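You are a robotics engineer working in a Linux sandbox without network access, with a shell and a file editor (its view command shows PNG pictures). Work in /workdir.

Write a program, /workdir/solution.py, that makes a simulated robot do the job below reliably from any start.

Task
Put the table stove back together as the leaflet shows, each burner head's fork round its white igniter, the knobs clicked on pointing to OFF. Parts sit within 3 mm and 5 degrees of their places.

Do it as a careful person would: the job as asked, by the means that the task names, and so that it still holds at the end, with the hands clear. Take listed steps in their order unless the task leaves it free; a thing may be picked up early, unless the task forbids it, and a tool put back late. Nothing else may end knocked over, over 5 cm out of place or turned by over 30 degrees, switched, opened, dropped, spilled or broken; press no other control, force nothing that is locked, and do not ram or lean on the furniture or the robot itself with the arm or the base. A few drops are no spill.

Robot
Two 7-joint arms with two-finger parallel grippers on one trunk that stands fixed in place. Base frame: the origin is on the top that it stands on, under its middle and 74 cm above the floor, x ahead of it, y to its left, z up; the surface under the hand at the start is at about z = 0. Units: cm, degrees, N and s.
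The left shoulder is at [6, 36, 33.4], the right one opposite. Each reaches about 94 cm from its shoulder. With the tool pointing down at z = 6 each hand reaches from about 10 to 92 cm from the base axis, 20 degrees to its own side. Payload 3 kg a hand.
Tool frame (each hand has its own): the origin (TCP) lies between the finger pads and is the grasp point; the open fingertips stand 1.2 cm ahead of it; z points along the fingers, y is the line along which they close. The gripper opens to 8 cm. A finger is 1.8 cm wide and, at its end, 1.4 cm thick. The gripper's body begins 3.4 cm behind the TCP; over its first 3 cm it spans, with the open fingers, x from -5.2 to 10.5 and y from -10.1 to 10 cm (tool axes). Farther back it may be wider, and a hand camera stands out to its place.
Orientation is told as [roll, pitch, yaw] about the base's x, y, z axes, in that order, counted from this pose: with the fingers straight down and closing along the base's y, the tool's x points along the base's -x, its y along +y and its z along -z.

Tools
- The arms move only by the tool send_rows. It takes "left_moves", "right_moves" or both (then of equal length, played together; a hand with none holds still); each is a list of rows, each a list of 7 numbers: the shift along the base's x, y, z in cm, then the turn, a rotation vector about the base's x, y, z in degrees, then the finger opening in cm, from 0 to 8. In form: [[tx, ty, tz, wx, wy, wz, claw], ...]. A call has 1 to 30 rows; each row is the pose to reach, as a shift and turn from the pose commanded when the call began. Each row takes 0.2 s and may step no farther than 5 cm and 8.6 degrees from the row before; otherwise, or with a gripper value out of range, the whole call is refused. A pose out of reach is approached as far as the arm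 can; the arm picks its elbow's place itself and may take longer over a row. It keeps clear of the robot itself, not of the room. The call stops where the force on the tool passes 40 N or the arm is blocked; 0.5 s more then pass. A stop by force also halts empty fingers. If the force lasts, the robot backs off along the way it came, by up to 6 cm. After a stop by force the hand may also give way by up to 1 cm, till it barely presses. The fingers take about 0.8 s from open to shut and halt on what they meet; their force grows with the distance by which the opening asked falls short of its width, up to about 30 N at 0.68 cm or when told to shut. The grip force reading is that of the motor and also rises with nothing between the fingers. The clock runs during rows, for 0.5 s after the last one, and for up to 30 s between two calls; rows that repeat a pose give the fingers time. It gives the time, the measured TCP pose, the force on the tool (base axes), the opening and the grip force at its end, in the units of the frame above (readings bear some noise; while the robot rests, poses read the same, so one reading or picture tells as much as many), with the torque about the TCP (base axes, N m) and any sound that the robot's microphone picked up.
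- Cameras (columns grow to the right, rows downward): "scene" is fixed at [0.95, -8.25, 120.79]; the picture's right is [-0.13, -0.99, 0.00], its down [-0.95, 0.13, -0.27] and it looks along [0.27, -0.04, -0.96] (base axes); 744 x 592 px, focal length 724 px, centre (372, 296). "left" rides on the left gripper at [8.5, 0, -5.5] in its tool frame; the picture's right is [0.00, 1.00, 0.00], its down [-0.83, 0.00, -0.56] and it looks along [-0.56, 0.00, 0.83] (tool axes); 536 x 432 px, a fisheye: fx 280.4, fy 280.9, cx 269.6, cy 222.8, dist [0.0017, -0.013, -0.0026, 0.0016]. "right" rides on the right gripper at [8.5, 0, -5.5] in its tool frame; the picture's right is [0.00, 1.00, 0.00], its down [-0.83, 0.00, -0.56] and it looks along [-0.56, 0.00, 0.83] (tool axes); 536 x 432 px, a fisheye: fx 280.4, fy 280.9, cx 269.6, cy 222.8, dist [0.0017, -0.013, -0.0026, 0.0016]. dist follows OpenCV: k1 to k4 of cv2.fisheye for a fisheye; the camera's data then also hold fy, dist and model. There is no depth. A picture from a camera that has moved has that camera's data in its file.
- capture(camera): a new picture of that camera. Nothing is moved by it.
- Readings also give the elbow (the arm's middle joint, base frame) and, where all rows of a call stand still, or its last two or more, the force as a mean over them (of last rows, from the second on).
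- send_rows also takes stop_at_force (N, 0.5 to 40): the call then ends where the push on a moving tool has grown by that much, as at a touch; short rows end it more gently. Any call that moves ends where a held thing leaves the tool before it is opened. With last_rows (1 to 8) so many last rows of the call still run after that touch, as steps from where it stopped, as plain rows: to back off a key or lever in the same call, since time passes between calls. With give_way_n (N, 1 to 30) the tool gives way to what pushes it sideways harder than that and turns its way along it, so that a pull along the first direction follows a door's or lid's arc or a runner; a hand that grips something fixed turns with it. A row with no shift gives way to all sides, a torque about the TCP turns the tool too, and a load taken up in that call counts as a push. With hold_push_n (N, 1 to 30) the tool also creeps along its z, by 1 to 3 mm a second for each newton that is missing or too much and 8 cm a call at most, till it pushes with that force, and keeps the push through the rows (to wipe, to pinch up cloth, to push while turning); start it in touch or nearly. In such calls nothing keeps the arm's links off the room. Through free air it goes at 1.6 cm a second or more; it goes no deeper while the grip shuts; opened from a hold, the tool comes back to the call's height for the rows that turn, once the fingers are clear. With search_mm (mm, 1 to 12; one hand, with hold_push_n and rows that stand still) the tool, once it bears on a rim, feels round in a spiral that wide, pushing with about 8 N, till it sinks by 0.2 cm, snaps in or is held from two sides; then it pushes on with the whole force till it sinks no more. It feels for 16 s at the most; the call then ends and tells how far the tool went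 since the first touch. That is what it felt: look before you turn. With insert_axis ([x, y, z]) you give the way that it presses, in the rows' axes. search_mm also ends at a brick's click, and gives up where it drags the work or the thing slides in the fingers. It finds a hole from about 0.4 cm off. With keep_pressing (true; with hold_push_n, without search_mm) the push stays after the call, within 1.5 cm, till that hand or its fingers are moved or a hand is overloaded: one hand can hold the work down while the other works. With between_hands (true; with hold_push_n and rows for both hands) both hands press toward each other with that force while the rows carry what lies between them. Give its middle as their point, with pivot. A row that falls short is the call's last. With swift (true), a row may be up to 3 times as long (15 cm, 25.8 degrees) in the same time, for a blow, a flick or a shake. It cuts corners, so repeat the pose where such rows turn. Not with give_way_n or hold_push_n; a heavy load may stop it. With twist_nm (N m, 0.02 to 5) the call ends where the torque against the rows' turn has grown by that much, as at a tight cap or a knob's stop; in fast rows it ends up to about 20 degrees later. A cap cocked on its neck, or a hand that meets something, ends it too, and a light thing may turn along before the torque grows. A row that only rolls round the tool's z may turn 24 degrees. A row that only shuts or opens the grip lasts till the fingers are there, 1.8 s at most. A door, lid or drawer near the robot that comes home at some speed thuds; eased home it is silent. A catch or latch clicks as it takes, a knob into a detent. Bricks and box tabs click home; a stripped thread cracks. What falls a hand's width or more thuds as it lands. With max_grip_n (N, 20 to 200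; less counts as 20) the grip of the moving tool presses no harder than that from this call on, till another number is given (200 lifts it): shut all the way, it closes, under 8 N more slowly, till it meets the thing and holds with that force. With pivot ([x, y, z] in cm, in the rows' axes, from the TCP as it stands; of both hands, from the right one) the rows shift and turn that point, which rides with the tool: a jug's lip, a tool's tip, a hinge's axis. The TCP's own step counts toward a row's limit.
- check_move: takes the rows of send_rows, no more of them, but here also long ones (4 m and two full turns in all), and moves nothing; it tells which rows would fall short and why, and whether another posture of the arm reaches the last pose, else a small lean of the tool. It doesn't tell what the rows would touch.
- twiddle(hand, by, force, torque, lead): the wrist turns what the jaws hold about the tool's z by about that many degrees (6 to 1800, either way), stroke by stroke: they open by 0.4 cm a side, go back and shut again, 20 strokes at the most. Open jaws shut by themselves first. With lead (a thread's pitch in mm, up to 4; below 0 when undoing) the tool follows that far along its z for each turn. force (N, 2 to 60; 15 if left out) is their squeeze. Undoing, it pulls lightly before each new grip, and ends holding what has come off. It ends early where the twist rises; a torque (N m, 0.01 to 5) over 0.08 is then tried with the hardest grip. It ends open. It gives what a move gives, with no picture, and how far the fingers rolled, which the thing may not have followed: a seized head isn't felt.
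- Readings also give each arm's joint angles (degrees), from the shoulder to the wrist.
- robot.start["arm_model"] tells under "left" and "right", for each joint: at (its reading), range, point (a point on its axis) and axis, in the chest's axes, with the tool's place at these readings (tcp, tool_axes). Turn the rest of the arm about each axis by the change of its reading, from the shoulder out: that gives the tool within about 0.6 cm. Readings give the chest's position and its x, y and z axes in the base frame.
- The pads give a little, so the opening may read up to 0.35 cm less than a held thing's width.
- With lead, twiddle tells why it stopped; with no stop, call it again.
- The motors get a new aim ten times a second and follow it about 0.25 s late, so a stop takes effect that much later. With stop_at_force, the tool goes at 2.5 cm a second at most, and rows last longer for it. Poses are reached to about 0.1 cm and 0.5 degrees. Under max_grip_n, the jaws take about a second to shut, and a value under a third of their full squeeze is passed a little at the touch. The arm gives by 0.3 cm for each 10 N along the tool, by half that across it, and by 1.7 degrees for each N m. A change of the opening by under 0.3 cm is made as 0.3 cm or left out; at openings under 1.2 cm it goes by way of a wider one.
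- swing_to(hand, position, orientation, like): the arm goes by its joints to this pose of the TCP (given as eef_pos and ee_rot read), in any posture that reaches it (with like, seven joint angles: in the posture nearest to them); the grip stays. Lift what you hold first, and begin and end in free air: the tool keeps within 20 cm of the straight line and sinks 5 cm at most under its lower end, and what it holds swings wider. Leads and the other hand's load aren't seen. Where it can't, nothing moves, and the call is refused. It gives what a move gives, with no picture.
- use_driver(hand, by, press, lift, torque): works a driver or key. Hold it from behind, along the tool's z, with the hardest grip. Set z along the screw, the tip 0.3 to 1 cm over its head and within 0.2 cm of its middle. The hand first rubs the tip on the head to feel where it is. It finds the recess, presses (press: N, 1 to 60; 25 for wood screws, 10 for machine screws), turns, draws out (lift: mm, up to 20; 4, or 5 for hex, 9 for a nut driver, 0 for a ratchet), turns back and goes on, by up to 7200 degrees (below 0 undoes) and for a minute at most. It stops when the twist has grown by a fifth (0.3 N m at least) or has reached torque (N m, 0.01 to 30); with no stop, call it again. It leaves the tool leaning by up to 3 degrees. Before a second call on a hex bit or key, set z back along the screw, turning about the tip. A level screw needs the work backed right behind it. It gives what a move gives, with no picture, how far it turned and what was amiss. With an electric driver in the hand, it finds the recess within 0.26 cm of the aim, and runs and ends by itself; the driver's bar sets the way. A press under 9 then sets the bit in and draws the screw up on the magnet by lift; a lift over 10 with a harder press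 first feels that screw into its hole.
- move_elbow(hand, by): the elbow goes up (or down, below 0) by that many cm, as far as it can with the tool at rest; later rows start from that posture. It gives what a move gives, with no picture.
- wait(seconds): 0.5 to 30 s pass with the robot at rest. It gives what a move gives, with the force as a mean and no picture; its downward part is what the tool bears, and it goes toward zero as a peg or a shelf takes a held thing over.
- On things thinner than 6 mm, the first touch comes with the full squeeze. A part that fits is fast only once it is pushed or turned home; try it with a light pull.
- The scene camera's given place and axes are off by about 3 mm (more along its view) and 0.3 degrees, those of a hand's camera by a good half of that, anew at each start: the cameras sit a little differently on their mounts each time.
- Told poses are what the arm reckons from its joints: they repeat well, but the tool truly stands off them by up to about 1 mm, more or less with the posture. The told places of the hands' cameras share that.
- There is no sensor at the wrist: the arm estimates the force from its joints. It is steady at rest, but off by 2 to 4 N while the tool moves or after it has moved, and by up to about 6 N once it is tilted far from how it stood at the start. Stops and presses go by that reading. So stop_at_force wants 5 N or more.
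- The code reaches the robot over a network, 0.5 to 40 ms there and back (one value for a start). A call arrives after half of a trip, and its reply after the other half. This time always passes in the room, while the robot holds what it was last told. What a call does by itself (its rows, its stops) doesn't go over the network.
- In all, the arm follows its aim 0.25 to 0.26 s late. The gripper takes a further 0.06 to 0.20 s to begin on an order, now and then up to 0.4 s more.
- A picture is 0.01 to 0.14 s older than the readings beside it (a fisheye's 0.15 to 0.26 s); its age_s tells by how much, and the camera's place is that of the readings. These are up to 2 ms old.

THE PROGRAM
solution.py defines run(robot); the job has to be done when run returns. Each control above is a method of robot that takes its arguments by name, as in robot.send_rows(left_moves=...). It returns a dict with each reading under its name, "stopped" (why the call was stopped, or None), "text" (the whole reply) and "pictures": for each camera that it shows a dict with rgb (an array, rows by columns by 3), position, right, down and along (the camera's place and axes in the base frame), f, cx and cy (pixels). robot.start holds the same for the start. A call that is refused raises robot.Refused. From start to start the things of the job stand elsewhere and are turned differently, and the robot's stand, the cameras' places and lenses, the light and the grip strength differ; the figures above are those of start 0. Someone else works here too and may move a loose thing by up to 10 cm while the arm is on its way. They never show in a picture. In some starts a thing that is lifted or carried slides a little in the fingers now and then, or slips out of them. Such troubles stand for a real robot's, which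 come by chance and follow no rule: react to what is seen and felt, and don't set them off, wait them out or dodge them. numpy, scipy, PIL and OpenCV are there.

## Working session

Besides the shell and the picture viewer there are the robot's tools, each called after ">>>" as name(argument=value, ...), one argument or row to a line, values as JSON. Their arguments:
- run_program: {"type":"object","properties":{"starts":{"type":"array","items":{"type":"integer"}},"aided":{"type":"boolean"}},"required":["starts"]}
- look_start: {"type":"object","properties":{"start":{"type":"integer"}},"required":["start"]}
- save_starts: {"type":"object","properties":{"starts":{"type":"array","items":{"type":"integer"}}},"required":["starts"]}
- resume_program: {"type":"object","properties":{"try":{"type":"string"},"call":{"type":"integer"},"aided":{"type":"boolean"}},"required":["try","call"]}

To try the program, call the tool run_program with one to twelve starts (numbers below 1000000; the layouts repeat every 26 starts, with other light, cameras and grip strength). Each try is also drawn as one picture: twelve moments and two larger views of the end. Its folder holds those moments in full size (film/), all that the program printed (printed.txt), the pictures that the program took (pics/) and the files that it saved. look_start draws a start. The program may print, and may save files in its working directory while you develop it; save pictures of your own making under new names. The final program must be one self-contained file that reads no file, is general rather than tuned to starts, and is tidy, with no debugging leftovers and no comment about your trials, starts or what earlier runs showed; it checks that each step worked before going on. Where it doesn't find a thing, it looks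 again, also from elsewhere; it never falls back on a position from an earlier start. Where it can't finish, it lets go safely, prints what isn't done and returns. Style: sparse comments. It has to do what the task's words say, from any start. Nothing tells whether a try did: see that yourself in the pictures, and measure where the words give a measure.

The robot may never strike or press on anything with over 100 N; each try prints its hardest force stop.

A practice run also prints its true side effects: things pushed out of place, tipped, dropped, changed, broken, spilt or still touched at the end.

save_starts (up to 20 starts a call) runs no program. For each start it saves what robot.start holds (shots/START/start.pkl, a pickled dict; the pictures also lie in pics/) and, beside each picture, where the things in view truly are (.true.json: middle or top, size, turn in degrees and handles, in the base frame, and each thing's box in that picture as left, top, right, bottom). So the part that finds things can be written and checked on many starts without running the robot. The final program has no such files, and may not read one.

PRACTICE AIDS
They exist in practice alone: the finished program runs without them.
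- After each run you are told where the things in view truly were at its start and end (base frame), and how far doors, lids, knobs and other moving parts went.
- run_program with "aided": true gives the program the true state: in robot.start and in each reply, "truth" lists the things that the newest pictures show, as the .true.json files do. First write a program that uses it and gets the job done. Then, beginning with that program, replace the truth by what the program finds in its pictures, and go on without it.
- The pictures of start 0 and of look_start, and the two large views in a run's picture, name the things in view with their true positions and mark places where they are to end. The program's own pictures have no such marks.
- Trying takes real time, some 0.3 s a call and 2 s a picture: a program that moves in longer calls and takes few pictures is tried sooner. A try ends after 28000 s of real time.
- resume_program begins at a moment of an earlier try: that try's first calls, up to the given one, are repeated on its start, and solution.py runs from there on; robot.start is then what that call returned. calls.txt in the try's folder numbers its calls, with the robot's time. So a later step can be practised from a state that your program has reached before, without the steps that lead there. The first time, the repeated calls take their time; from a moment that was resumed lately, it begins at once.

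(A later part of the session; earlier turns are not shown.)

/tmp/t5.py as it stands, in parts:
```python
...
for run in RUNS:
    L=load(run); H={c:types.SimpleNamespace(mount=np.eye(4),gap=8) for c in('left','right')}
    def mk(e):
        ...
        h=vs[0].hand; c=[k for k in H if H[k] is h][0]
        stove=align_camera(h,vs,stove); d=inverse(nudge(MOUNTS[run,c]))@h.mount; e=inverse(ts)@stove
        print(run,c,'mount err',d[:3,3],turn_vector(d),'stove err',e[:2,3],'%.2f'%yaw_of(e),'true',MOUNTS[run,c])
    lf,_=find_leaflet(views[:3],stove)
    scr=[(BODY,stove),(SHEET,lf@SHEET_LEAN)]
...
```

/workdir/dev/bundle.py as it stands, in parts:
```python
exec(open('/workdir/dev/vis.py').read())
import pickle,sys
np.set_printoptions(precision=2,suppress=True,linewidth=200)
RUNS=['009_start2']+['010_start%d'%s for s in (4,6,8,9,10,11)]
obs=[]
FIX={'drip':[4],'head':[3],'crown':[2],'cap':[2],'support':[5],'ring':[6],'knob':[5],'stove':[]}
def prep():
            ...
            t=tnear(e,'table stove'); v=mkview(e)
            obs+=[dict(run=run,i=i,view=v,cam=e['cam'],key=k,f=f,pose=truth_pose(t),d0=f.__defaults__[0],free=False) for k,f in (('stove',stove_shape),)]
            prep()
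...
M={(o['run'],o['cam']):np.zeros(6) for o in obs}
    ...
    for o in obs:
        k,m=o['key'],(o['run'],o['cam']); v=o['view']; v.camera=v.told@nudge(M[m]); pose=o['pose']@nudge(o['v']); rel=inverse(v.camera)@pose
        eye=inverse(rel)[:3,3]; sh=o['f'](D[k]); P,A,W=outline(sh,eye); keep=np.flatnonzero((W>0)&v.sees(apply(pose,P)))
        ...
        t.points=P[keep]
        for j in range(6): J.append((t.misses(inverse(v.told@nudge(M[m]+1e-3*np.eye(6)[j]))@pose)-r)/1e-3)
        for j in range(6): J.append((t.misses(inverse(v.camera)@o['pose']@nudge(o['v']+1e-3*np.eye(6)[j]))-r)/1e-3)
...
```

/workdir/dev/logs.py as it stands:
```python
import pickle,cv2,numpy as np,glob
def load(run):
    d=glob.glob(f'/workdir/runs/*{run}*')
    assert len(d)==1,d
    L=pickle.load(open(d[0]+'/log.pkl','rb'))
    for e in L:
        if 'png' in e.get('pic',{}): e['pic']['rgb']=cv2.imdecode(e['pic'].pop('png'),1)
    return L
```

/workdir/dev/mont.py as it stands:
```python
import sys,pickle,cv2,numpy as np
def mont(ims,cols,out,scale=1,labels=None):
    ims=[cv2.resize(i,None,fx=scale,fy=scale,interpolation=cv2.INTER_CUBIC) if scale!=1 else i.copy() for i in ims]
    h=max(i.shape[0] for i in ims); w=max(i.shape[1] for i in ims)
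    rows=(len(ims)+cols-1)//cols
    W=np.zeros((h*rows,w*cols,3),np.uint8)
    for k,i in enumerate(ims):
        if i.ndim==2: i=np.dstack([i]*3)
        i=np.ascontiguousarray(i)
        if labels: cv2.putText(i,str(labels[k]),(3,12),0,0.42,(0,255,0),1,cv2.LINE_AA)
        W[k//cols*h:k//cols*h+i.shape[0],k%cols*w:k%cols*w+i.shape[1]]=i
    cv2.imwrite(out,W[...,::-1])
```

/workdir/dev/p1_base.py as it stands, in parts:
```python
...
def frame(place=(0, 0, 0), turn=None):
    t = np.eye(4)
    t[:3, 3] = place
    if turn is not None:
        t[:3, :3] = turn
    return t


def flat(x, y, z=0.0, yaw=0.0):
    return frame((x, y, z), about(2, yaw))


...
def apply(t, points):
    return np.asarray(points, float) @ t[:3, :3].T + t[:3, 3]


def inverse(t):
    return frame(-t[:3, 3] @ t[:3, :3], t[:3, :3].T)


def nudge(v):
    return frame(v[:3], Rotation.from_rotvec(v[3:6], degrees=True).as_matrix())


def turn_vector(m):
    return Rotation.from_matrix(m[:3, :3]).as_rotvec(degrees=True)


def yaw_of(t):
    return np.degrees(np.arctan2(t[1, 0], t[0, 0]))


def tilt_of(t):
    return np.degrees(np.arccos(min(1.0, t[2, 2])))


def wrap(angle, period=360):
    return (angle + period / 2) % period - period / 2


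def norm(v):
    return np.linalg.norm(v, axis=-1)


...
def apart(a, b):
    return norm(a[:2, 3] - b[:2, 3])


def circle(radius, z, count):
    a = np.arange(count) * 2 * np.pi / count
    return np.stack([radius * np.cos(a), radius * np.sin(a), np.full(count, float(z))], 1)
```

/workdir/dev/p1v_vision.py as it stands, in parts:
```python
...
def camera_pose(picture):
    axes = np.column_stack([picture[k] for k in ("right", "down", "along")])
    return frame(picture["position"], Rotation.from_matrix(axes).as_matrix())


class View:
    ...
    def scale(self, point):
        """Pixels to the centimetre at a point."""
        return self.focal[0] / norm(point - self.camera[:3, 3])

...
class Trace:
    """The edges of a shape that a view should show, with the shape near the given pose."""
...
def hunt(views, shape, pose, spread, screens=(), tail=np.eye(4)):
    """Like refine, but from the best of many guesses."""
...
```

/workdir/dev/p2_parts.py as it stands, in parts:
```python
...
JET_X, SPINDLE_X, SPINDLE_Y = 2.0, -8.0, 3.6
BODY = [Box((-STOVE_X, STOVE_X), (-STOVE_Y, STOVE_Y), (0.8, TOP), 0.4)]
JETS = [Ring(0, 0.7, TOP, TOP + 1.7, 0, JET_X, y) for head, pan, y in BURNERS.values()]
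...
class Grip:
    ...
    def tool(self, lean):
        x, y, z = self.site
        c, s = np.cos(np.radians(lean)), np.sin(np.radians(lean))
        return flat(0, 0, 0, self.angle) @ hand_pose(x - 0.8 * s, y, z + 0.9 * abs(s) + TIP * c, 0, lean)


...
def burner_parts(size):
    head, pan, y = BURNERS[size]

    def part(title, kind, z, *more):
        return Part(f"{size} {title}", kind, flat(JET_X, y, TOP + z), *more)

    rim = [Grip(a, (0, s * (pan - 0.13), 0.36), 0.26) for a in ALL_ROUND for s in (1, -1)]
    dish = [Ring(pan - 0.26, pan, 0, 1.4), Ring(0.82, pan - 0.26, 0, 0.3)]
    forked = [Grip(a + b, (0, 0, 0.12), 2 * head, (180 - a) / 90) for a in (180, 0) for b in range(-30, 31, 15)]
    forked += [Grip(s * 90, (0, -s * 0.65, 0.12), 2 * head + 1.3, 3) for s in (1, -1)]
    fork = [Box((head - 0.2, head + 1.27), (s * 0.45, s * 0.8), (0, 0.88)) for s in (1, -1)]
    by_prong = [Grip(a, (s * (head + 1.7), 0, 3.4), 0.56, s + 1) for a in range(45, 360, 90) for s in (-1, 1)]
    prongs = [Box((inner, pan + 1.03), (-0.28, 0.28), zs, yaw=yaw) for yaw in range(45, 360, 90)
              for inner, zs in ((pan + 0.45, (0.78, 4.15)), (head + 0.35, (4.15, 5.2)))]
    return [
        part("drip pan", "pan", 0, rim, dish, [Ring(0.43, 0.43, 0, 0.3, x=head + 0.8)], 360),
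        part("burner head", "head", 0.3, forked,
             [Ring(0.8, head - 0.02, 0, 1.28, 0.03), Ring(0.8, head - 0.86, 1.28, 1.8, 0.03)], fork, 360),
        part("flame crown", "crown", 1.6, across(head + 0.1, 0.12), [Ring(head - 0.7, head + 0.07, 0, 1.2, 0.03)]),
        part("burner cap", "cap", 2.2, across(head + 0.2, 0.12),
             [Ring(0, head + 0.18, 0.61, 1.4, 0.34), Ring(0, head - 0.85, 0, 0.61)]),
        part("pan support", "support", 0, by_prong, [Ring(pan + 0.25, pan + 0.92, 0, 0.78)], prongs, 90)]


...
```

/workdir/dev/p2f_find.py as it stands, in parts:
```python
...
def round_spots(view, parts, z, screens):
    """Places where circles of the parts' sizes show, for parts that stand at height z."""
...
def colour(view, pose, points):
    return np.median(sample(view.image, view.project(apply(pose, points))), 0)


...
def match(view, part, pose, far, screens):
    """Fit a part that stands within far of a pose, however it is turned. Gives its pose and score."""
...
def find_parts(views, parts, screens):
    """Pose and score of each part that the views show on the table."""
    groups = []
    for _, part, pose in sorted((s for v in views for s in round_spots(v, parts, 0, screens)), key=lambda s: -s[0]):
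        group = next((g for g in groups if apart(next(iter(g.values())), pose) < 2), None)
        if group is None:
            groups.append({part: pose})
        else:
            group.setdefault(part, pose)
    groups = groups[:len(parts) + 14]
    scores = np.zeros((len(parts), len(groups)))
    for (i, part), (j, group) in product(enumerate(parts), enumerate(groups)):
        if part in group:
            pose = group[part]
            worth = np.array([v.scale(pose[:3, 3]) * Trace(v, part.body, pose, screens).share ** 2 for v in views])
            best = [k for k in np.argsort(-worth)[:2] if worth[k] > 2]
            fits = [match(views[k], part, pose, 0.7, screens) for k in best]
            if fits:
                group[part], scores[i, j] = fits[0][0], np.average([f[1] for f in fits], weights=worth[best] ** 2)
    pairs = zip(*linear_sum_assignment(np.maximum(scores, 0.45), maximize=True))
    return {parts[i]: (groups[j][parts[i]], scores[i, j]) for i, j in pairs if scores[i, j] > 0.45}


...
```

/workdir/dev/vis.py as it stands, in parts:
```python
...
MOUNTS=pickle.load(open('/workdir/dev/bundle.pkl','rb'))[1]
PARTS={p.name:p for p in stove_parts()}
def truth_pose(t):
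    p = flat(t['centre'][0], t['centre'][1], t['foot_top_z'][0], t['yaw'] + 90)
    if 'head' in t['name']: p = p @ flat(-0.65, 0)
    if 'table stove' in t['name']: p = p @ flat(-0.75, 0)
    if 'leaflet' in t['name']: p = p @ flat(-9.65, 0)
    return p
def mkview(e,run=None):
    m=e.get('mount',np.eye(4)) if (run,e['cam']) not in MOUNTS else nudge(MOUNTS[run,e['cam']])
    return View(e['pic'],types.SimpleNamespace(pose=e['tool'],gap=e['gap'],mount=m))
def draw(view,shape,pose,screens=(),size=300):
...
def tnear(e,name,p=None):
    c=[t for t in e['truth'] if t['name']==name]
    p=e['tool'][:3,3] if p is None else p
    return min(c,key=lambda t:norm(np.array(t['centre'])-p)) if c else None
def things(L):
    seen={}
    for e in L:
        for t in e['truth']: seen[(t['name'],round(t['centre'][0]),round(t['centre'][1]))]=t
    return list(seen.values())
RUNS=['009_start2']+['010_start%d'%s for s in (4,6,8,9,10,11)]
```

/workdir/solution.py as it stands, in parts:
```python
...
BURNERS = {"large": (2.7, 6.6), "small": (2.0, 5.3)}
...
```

```bash
cd /workdir/dev && cat p2_shapes.py && python3 - <<'E'
s=open('vis.py').read()
s=s.replace("""    m=e.get('mount',np.eye(4)) if (run,e['cam']) not in MOUNTS else nudge(MOUNTS[run,e['cam']])
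""","""    m=e.get('mount',NOM) if (run,e['cam']) not in MOUNTS else NOM@nudge(MOUNTS[run,e['cam']])
""")
s=s.replace("PARTS={","_a=np.radians(34.21); NOM=frame((8.5,0,-5.5),np.array([[0,1,0],[-np.cos(_a),0,-np.sin(_a)],[-np.sin(_a),0,np.cos(_a)]]).T)\nPARTS={")
open('vis.py','w').write(s)
s=open('bundle.py').read()
s=s.replace("import pickle,sys","import pickle,sys\nexec(open('/workdir/dev/p2_shapes.py').read())")
s=s.replace("v.camera=v.told@nudge(M[m])","v.hand.mount=NOM@nudge(M[m])").replace("inverse(v.told@nudge(M[m]+","inverse(v.tool@NOM@nudge(M[m]+")
open('bundle.py','w').write(s)
E
python3 -c "
exec(open('/workdir/dev/vis.py').read())
e=load('010_start4')[0]; print(turn_vector(inverse(NOM)@inverse(e['tool'])@camera_pose(e['pic'])))"; cp bundle.pkl bundle_old.pkl; time python3 bundle.py
```

```text
def pan_shape(head, pan, d=(0.25, 0.3, 0.8, 0.43, 1.4, 0.1, 0, 0.8)):
    wall, floor, hole, hole2, h, bev, dr, ig = d
    pan += dr
    return [Ring(pan - wall, pan, 0, h, bev), Ring(hole, pan - wall, 0, floor), Ring(hole2, hole2, 0, floor, x=head + ig)]
def head_shape(head, d=(0.8, 1.3, 0.9, 1.8, 0.44, 0.8, 0.85, 1.3, 0.05, 0)):
    bore, h, step, top, gap, wide, tall, long, bev, dr = d
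    return [Ring(bore, head + dr, 0, h, bev), Ring(bore, head - step, h, top, bev)] + [Box((head - 0.2, head + long), (s * gap, s * wide), (0, tall)) for s in (1, -1)]
def crown_shape(head, d=(0.8, 0.1, 1.2, 0.05)):
    return [Ring(head - d[0], head + d[1], 0, d[2], d[3])]
def cap_shape(head, d=(0.2, 0.6, 1.4, 0.25, 0.9)):
    return [Ring(0, head + d[0], d[1], d[2], d[3]), Ring(0, head - d[4], 0, d[1])]
def support_shape(head, pan, d=(0.2, 0.9, 0.75, 0.3, 4.2, 5.2, 0.35, 0.35, 0.95)):
    ri, ro, h, half, under, top, tip, pi, po = d
    return [Ring(pan + ri, pan + ro, 0, h)] + [Box(xs, (-half, half), zs, yaw=yaw) for yaw in range(45, 360, 90)
        for xs, zs in (((pan + pi, pan + po), (h, under)), ((head + tip, pan + po), (under, top)))]
def ring_shape(d=(1.74, 2.8, 0.7, 1.15, 0.1, 2.2, 1.2)):
    return [Ring(d[0], d[5], 0, d[6]), Ring(d[5] - .1, d[1], d[2], d[3], d[4])]
def knob_shape(d=(1.8, 1.3, 0.08, 1.7, 0.5, 2.8, 0.2, 0.1, 1.5, 0.17)):
    r, h, bev, long, half, top, fb, s0, s1, sw = d
    return [Ring(0, r, 0, h, bev), Box((-long, long), (-half, half), (h, top), fb), Box((s0, s1), (-sw, sw), (top, top + 0.02))]
def stove_shape(d=(0.7, 1.75, 0.05, 2.0, 9.72, -10.28, 0.28, 1.55, 0.05, 3.5, 2.8, -8, 3.6, 0.3, 1.3, 0.1)):
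    r, h, bev, x, yl, ys, ri, hi, bi, il, is_, sx, sy, sr, sh, sb = d
    return ([Ring(0, r, 6, 6 + h, bev, x, y) for y in (yl, ys)] + [Ring(0, ri, 6, 6 + hi, bi, x + i, y) for i, y in ((il, yl), (is_, ys))]
            + [Ring(0, sr, 6, 6 + sh, sb, sx, s * sy) for s in (1, -1)])
def body_shape(d=(11, 19, 0.4, 6)):
    return [Box((-d[0], d[0]), (-d[1], d[1]), (0.8, d[3]), d[2])]
[0.01 0.   0.02]Traceback (most recent call last):
  File "/workdir/dev/bundle.py", line 20, in <module>
    f,g=shape_of(e['part']); obs.append(dict(run=run,i=i,view=mkview(e),cam=e['cam'],key=e['part'],f=f,pose=truth_pose(t),d0=g.__defaults__[0],free=e['tag']=='sight')); prep()
        ^^^^^^^^
NameError: name 'shape_of' is not defined

real	0m2.052s
user	0m1.886s
sys	0m0.225s
```

```bash
cd /workdir/dev && cat >> p2_shapes.py <<'E'
def shape_of(name):
    head, pan, y = BURNERS['large' if 'large' in name else 'small']
    for key, g, a in (('drip', pan_shape, (head, pan)), ('head', head_shape, (head,)), ('crown', crown_shape, (head,)), ('cap', cap_shape, (head,)),
                      ('support', support_shape, (head, pan)), ('ring', ring_shape, ()), ('knob', knob_shape, ())):
        if key in name: return (lambda d: g(*a, d)), g
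E
sed -i "s/(('stove',stove_shape),)\]/(('stove',stove_shape),)]; prep(); obs.append(dict(run=run,i=i,view=mkview(e),cam=e['cam'],key='body',f=body_shape,pose=truth_pose(t),d0=body_shape.__defaults__[0],free=False,v=obs[-1]['v']*0))/" bundle.py
sed -i "s/'stove':\[\]}/'stove':[],'body':[3]}/" bundle.py
time python3 bundle.py
```

```text
393 193
stove [  0.7    1.69  -0.04   2.01   9.72 -10.3    0.26   1.45  -0.04   3.51   2.8   -8.     3.6    0.29   1.37   0.35] rms 0.29 n 42
body [10.99 18.99  0.59  6.  ] rms 0.20 n 42
large drip pan [ 0.25  0.3   0.82  0.43  1.4  -0.03 -0.01  0.79] rms 0.42 n 33
small drip pan [ 0.27  0.32  0.82  0.43  1.4  -0.03  0.02  0.79] rms 0.39 n 28
large burner head [ 0.77  1.26  0.88  1.8   0.45  0.79  0.89  1.26 -0.08 -0.05] rms 0.43 n 21
small burner head [ 0.78  1.27  0.85  1.8   0.44  0.8   0.87  1.27 -0.03 -0.03] rms 0.43 n 28
large flame crown [0.69 0.08 1.2  0.02] rms 0.44 n 21
small flame crown [0.69 0.07 1.2  0.02] rms 0.43 n 21
large burner cap [0.19 0.6  1.4  0.34 0.9 ] rms 0.41 n 23
small burner cap [0.19 0.67 1.4  0.28 0.9 ] rms 0.39 n 19
large pan support [0.26 0.93 0.76 0.28 4.11 5.2  0.35 0.47 1.05] rms 0.34 n 25
small pan support [0.25 0.93 0.76 0.28 4.12 5.2  0.35 0.46 1.04] rms 0.33 n 27
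coffee pot ring [ 1.77  2.77  0.72  1.14 -0.06  2.22  1.2 ] rms 0.41 n 22
gas knob [1.77 1.33 0.1  1.71 0.5  2.8  0.25 0.1  1.5  0.14] rms 0.39 n 41
('009_start2', 'left') [ 0.02  0.07 -0.03 -0.13 -0.09 -0.04]
('009_start2', 'right') [ 0.08  0.1   0.05  0.15  0.08 -0.07]
('010_start4', 'left') [ 0.09  0.1   0.33 -0.16  0.2   0.01]
('010_start4', 'right') [-0.17 -0.07  0.01  0.03  0.08 -0.31]
('010_start6', 'left') [ 0.09  0.02 -0.24 -0.03  0.2  -0.05]
('010_start6', 'right') [ 0.06  0.05 -0.17 -0.01  0.21 -0.12]
('010_start8', 'left') [ 0.07  0.12  0.07  0.04 -0.01  0.13]
('010_start8', 'right') [-0.08 -0.09  0.56 -0.02  0.04 -0.06]
('010_start9', 'left') [-0.04 -0.04  0.08 -0.15  0.18  0.24]
('010_start9', 'right') [ 0.16  0.14 -0.13  0.03 -0.05  0.32]
('010_start10', 'left') [-0.1   0.01  0.14 -0.06  0.21 -0.01]
('010_start10', 'right') [-0.07  0.24 -0.32 -0.1   0.12 -0.02]
('010_start11', 'left') [-0.09 -0.   -0.16 -0.15 -0.04 -0.12]
('010_start11', 'right') [ 0.17 -0.1   0.2  -0.05  0.04  0.01]
left [0.   0.01 0.  ] [0.03 0.03 0.01]
right [0.02 0.   0.  ] [0.06 0.04 0.01]
real	2m55.141s
user	2m50.240s
sys	0m3.787s
```

```bash
cd /workdir/dev && sed -i 's/(0.8, TOP), 0.4)\]/(0.8, TOP), 0.6)]/; s/Ring(0, head + 0.18, 0.61, 1.4, 0.34), Ring(0, head - 0.85, 0, 0.61)/Ring(0, head + 0.19, 0.6, 1.4, 0.33), Ring(0, head - 0.9, 0, 0.6)/; s/Ring(0.8, head - 0.02, 0, 1.28, 0.03), Ring(0.8, head - 0.86, 1.28, 1.8, 0.03)/Ring(0.78, head - 0.03, 0, 1.27), Ring(0.78, head - 0.87, 1.27, 1.8)/' p2_parts.py
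sed -i "s/H={c:types.SimpleNamespace(mount=np.eye(4),gap=8) for c in('left','right')}/H={e['cam']:types.SimpleNamespace(mount=inverse(e['tool'])@camera_pose(e['pic']),gap=8) for e in L[:2]}/; s/inverse(nudge(MOUNTS\[run,c\]))/inverse(NOM@nudge(MOUNTS[run,c]))/; s/,'true',MOUNTS\[run,c\])/)/; s/lf,_=find_leaflet(views\[:3\],stove)/lf,ls=find_leaflet(views[:3],stove); tl=truth_pose([t for t in TT if t['name']=='leaflet'][0]); print('   leaflet',(inverse(tl)@lf)[:2,3],'%.2f'%ls)/" /tmp/t5.py; python3 /tmp/t5.py
```

```text
009_start2 left mount err [-0.01  0.01 -0.02] [0.03 0.06 0.03] stove err [-0.04  0.04] -0.02
009_start2 right mount err [ 0.04 -0.06  0.04] [-0.32 -0.02  0.14] stove err [ 0.03 -0.07] 0.08
   leaflet [ 0.11 -0.21] 0.90
   t 1.6 19.0 lpan 0.90 0.09 2 | span 0.90 0.12 -1 | lhead 0.58 0.13 -1 | shead 0.68 0.31 9 | lcrown 0.80 0.06 | scrown 0.75 0.11 | lcap 0.86 0.16 | scap 0.91 0.27 | large pan support MISSING | small pan support MISSING | cring 0.90 0.10 | gknob 0.76 0.07 -1 | gknob 0.83 0.03 5
010_start4 left mount err [ 0.03  0.01 -0.01] [ 0.01 -0.12  0.03] stove err [ 0.02 -0.04] -0.36
010_start4 right mount err [ 0.06 -0.02 -0.01] [-0.02 -0.19  0.24] stove err [0.08 0.  ] -0.56
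   leaflet [0.18 0.01] 0.92
   t 1.6 19.9 lpan 0.88 0.01 -0 | span 0.92 0.13 0 | lhead 0.64 0.09 2 | shead 0.64 0.08 1 | lcrown 0.81 0.17 | scrown 0.77 0.10 | lcap 0.86 0.08 | scap 0.84 0.06 | lsupport 0.79 0.06 -0 | ssupport 0.75 0.07 -1 | cring 0.90 0.07 | gknob 0.78 0.03 1 | gknob 0.76 0.11 1
010_start6 left mount err [ 0.04 -0.    0.01] [ 0.01 -0.07  0.11] stove err [0.01 0.02] -0.21
010_start6 right mount err [ 0.02 -0.04  0.  ] [-0.06 -0.09  0.05] stove err [ 0.09 -0.04] -0.19
   leaflet [ 0.26 -0.15] 0.93
   t 1.4 17.1 lpan 0.88 0.18 1 | span 0.88 0.08 -1 | lhead 0.69 0.16 1 | shead 0.67 0.18 -1 | lcrown 0.85 0.08 | scrown 0.81 0.16 | lcap 0.91 0.02 | scap 0.91 0.19 | lsupport 0.77 0.13 0 | ssupport 0.74 0.18 0 | cring 0.89 0.06 | gknob 0.81 0.03 -1 | gknob 0.76 0.14 -2
010_start8 left mount err [-0.03  0.   -0.  ] [ 0.01  0.03 -0.11] stove err [ 0.02 -0.  ] 0.22
010_start8 right mount err [0.03 0.01 0.02] [-0.03 -0.02  0.16] stove err [0.07 0.13] 0.05
   leaflet [ 0.27 -0.16] 0.94
   t 1.5 18.4 lpan 0.87 0.12 1 | span 0.86 0.06 -2 | lhead 0.71 0.07 -1 | shead 0.70 0.03 1 | lcrown 0.88 0.04 | scrown 0.72 0.03 | lcap 0.93 0.03 | scap 0.92 0.05 | lsupport 0.80 0.05 -0 | ssupport 0.78 0.01 -0 | cring 0.92 0.12 | gknob 0.79 0.08 1 | gknob 0.78 0.15 -177
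010_start9 left mount err [0.01 0.04 0.02] [ 0.02  0.02 -0.13] stove err [ 0.04 -0.01] 0.25
010_start9 right mount err [-0.03  0.01 -0.  ] [ 0.03  0.09 -0.28] stove err [0.03 0.04] 0.41
   leaflet [ 0.23 -0.04] 0.73
   t 1.4 18.4 lpan 0.80 0.18 2 | span 0.90 0.14 -0 | lhead 0.59 0.07 1 | shead 0.76 0.12 -0 | lcrown 0.89 0.07 | scrown 0.81 0.08 | lcap 0.93 0.08 | scap 0.89 0.06 | lsupport 0.79 0.05 0 | ssupport 0.77 0.05 0 | cring 0.90 0.07 | gknob 0.85 0.11 -2 | gknob 0.75 0.12 -11
010_start10 left mount err [0.02 0.02 0.01] [ 0.01 -0.06  0.09] stove err [0.05 0.02] -0.12
010_start10 right mount err [ 0.05 -0.03  0.02] [-0.03 -0.06  0.09] stove err [-0.01  0.05] -0.03
   leaflet [0.27 0.09] 0.87
   t 1.5 17.7 lpan 0.89 0.11 2 | span 0.77 0.23 0 | lhead 0.68 0.09 -0 | shead 0.51 0.07 -3 | lcrown 0.89 0.06 | scrown 0.84 0.11 | lcap 0.90 0.11 | scap 0.86 0.27 | lsupport 0.76 0.06 -0 | ssupport 0.72 0.16 -0 | cring 0.93 0.08 | gknob 0.72 0.10 2 | gknob 0.70 0.06 -1
010_start11 left mount err [ 0.01  0.02 -0.01] [ 0.06 -0.01  0.04] stove err [-0.03  0.  ] -0.16
010_start11 right mount err [-0.    0.02 -0.01] [ 0.04 -0.   -0.02] stove err [-0.11  0.03] -0.22
   leaflet [-0.2  -0.02] 0.93
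   t 1.5 17.9 lpan 0.82 0.27 1 | span 0.89 0.20 1 | lhead 0.69 0.17 3 | shead 0.67 0.07 -0 | lcrown 0.73 0.15 | scrown 0.80 0.05 | lcap 0.90 0.11 | scap 0.93 0.11 | lsupport 0.78 0.02 0 | ssupport 0.79 0.14 0 | cring 0.91 0.11 | gknob 0.81 0.14 -5 | gknob 0.74 0.13 2
```

```bash
cd /workdir/dev && cat > /tmp/t6.py <<'E'
exec(open('/workdir/dev/vis.py').read())
run='009_start2'; L=load(run); ims=[]
for n,i in (('large pan support',0),('small pan support',2)):
    v=mkview(L[i],run); t=truth_pose(tnear(L[i],n)); P=PARTS[n]
    print([ (round(float(s),2),(po-t)[:2,3]) for s,p,po in round_spots(v,[P],0,[]) if apart(po,t)<3], yaw_of(t))
    for d in ((0,0),(.3,.3),(-.4,.2)):
        p,s=match(v,P,flat(*(t[:2,3]+d)),.7,[]); print((p-t)[:2,3],wrap(yaw_of(p)-yaw_of(t),90),s, colour(v,p,circle(P.body[0].outer-.45,P.body[0].top,24))); ims.append(draw(v,P.shape,p))
mont(ims,3,'/tmp/a.png')
E
python3 /tmp/t6.py
```

```text
[(0.68, array([0.05, 0.14]))] 1.0
[-0.02  0.04] -0.19452610362708356 0.7734336976541276 [0.17 0.15 0.13]
[-0.02  0.04] -0.19325995412491892 0.7734898715500055 [0.17 0.15 0.13]
[-0.02  0.04] -0.19983931292069457 0.7733374082331442 [0.17 0.15 0.13]
[(0.73, array([-0.36, -0.39]))] 92.0
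[-0.23 -0.29] -0.05599913899318665 0.7565081627328047 [0.12 0.09 0.08]
[-0.23 -0.29] -0.07967124211155863 0.756506698773303 [0.12 0.09 0.08]
[-0.23 -0.29] -0.07077262086414748 0.7555763339528642 [0.12 0.09 0.08]
```

```bash
cd /workdir/dev && cat > /tmp/t6.py <<'E'
exec(open('/workdir/dev/vis.py').read())
run='009_start2'; L=load(run); ims=[]
TT=things(L[:6]); stove=truth_pose([t for t in TT if t['name']=='table stove'][0]); lf=truth_pose([t for t in TT if t['name']=='leaflet'][0])
scr=[(BODY,stove),(SHEET,lf@SHEET_LEAN)]
for n in ('large pan support','small pan support'):
  for i in range(6):
    if not tnear(L[i],n): continue
    v=mkview(L[i],run); t=truth_pose(tnear(L[i],n)); P=PARTS[n]
    print(i,[ (round(float(s),2),(po-t)[:2,3]) for s,p,po in round_spots(v,[P],0,scr) if apart(po,t)<3], yaw_of(t),v.scale(t[:3,3]) * Trace(v, P.body, t, scr).share ** 2)
    p,s=match(v,P,flat(*(t[:2,3])),.7,scr); print('    ',(p-t)[:2,3],wrap(yaw_of(p)-yaw_of(t),90),s)
E
python3 /tmp/t6.py
```

```text
0 [(0.68, array([0.05, 0.14]))] 1.0 6.50924460713607
     [-0.02  0.04] -0.19452610362708356 0.7734336976541276
1 [(0.71, array([-0.05, -1.13]))] 1.0 4.538886537920496
     [-0.27 -0.32] -0.08044970370583826 0.7459535815693473
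2 [] 1.0 0.0
     [0. 0.] -1.0 0.0
3 [] 1.0 0.0
     [0. 0.] -1.0 0.0
4 [(0.67, array([-0.49, -0.66]))] 1.0 4.519518654171877
     [-0.24  0.05] 0.05178849701376009 0.7709208781696221
5 [(0.69, array([-0.28,  0.07]))] 1.0 6.1351536631736305
     [-0.02 -0.03] -0.2609375915990242 0.7421823758990459
0 [] 92.0 0.04529404145733997
     [-0.29 -0.02] -2.00014521883719 0.8900054279356819
1 [(0.66, array([-0.1 ,  0.27]))] 92.0 5.646029217632103
     [ 0.04 -0.26] -0.16999292986078274 0.7133460450059308
2 [(0.73, array([-0.36, -0.39]))] 92.0 6.353622033367101
     [-0.23 -0.29] -0.05599913899318665 0.7565081627328047
3 [(0.73, array([-1.2 , -0.06]))] 92.0 4.959813487704715
     [-0.34  0.06] -0.1825874406824255 0.7262125407601727
4 [] 92.0 0.6695566611235728
     [-0.12  0.05] 0.3009160005135101 0.683164340201237
5 [] 92.0 3.1597841141746548
     [ 0.09 -0.15] -0.635304216166034 0.5831174504130132
```

```bash
cd /workdir/dev && sed -i 's/match(views\[k\], part, pose, 0.7, screens)/match(views[k], part, pose, 0.6 + 0.15 * part.radius, screens)/' p2f_find.py && cat > /tmp/t8.py <<'E'
exec(open('/workdir/dev/vis.py').read())
import collections
R=collections.defaultdict(list); ims=[];lab=[]
for run in RUNS:
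    L=load(run)
    for i,e in enumerate(L):
        if e['tag']!='sight': continue
        v=mkview(e,run); P=PARTS[e['part']]; t=tnear(e,e['part']); 
        if not t: continue
        t0=time.time()
        p,s=hunt([v],P.shape,v.tool,(.35,.08,.3,2,12,4),tail=e['hold'])
        tp=truth_pose(t); dt=time.time()-t0
        c=apply(p,(0.65*(P.kind=='head'),0,P.height/2))-t['centre']; ex=v.tool@e['hold']
        R[P.kind].append((s,*c,wrap(yaw_of(p)-yaw_of(tp),P.period) if P.period else 0,tilt_of(p)-t['tilt'],dt))
        if norm(c)>.17 or abs(R[P.kind][-1][4])>2 or abs(R[P.kind][-1][5])>2.5 or s<.5:
            print(run,i,P.name,np.array(R[P.kind][-1]),'tilt',t['tilt'],'moved',(tp-ex)[:3,3]); ims.append(draw(v,P.shape,p,size=260)); lab.append(f'{run[4:]} {i} {s:.2f}')
for k,a in R.items(): a=np.array(a); print(k,len(a),'med',np.median(a,0),'mad',1.5*np.median(abs(a-np.median(a,0)),0),'min s %.2f'%a[:,0].min())
mont(ims[:24],6,'/tmp/a.png',1,lab)
E
python3 /tmp/t8.py
```

```text
009_start2 14 large drip pan [ 0.77  0.11 -0.05 -0.05 -4.44  0.25  0.43] tilt 25 moved [ 0.12  0.22 -4.25]
009_start2 21 large drip pan [ 0.75  0.16 -0.08  0.07  0.86  0.11  0.42] tilt 1 moved [-0.44  0.04 -0.4 ]
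009_start2 26 small drip pan [ 0.66  0.06  0.03 -0.02  5.95  0.18  0.41] tilt 0 moved [-0.08  0.12 -0.16]
009_start2 63 large pan support [  0.23   0.76 -19.48  10.81 -40.88  16.15   0.47] tilt 0 moved [ -1.76  20.95 -12.54]
009_start2 68 large pan support [  0.22   0.76 -19.71  10.78 -44.16  22.85   0.51] tilt 0 moved [ -1.75  20.92 -12.49]
009_start2 73 large pan support [  0.2    0.42 -19.43  11.33 -43.16  19.58   0.51] tilt 0 moved [ -1.72  20.86 -12.55]
009_start2 78 large pan support [  0.21   0.84 -19.62  10.9  -42.74  21.53   0.51] tilt 0 moved [ -1.78  20.85 -12.45]
009_start2 96 gas knob [ 0.77  0.03  0.   -0.02 -2.03  1.6   0.32] tilt 0 moved [-0.17 -0.05 -0.1 ]
010_start4 88 gas knob [  0.53  -0.03  -0.07   0.03 -13.72  -2.72   0.28] tilt 3 moved [-0.02  0.1  -0.14]
010_start6 88 gas knob [ 0.72 -0.01  0.04  0.01  0.43  2.83  0.3 ] tilt 0 moved [ 0.11 -0.14 -0.05]
010_start8 14 large drip pan [ 0.71 -0.13  0.07  0.17 -9.87  0.16  0.36] tilt 37 moved [-0.54 -0.28 -4.84]
010_start8 77 small burner cap [   0.67    0.01    0.14   -0.37    0.   -175.63    0.22] tilt 179 moved [-0.11 -0.03 -0.07]
010_start11 61 small burner cap [   0.66    0.     -0.05   -0.16    0.   -169.15    0.21] tilt 180 moved [ 0.02  0.04 -0.02]
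010_start11 81 gas knob [ 0.86 -0.05  0.03 -0.1   0.29  2.79  0.29] tilt 0 moved [ 0.01 -0.01  0.01]
pan 14 med [ 0.75  0.05  0.03 -0.02  0.17  0.27  0.39] mad [0.06 0.09 0.05 0.03 0.82 0.26 0.01] min s 0.66
head 13 med [ 0.65 -0.    0.   -0.02 -0.24  0.68  0.36] mad [0.08 0.05 0.07 0.02 0.39 0.33 0.01] min s 0.54
crown 14 med [ 0.71  0.01  0.   -0.    0.    0.81  0.31] mad [0.06 0.04 0.04 0.04 0.   0.26 0.03] min s 0.64
cap 14 med [ 0.69  0.02  0.   -0.01  0.    0.3   0.25] mad [0.03 0.02 0.05 0.06 0.   0.12 0.04] min s 0.63
support 16 med [ 0.71  0.05 -0.02  0.02  0.03  0.21  0.47] mad [0.07 0.07 0.08 0.05 0.44 0.21 0.02] min s 0.20
ring 6 med [ 0.68  0.05 -0.01  0.02  0.    0.38  0.36] mad [0.07 0.04 0.01 0.02 0.   0.14 0.01] min s 0.57
knob 12 med [ 0.77  0.01  0.   -0.   -0.44  0.66  0.27] mad [0.07 0.03 0.05 0.03 1.02 0.74 0.03] min s 0.53
```

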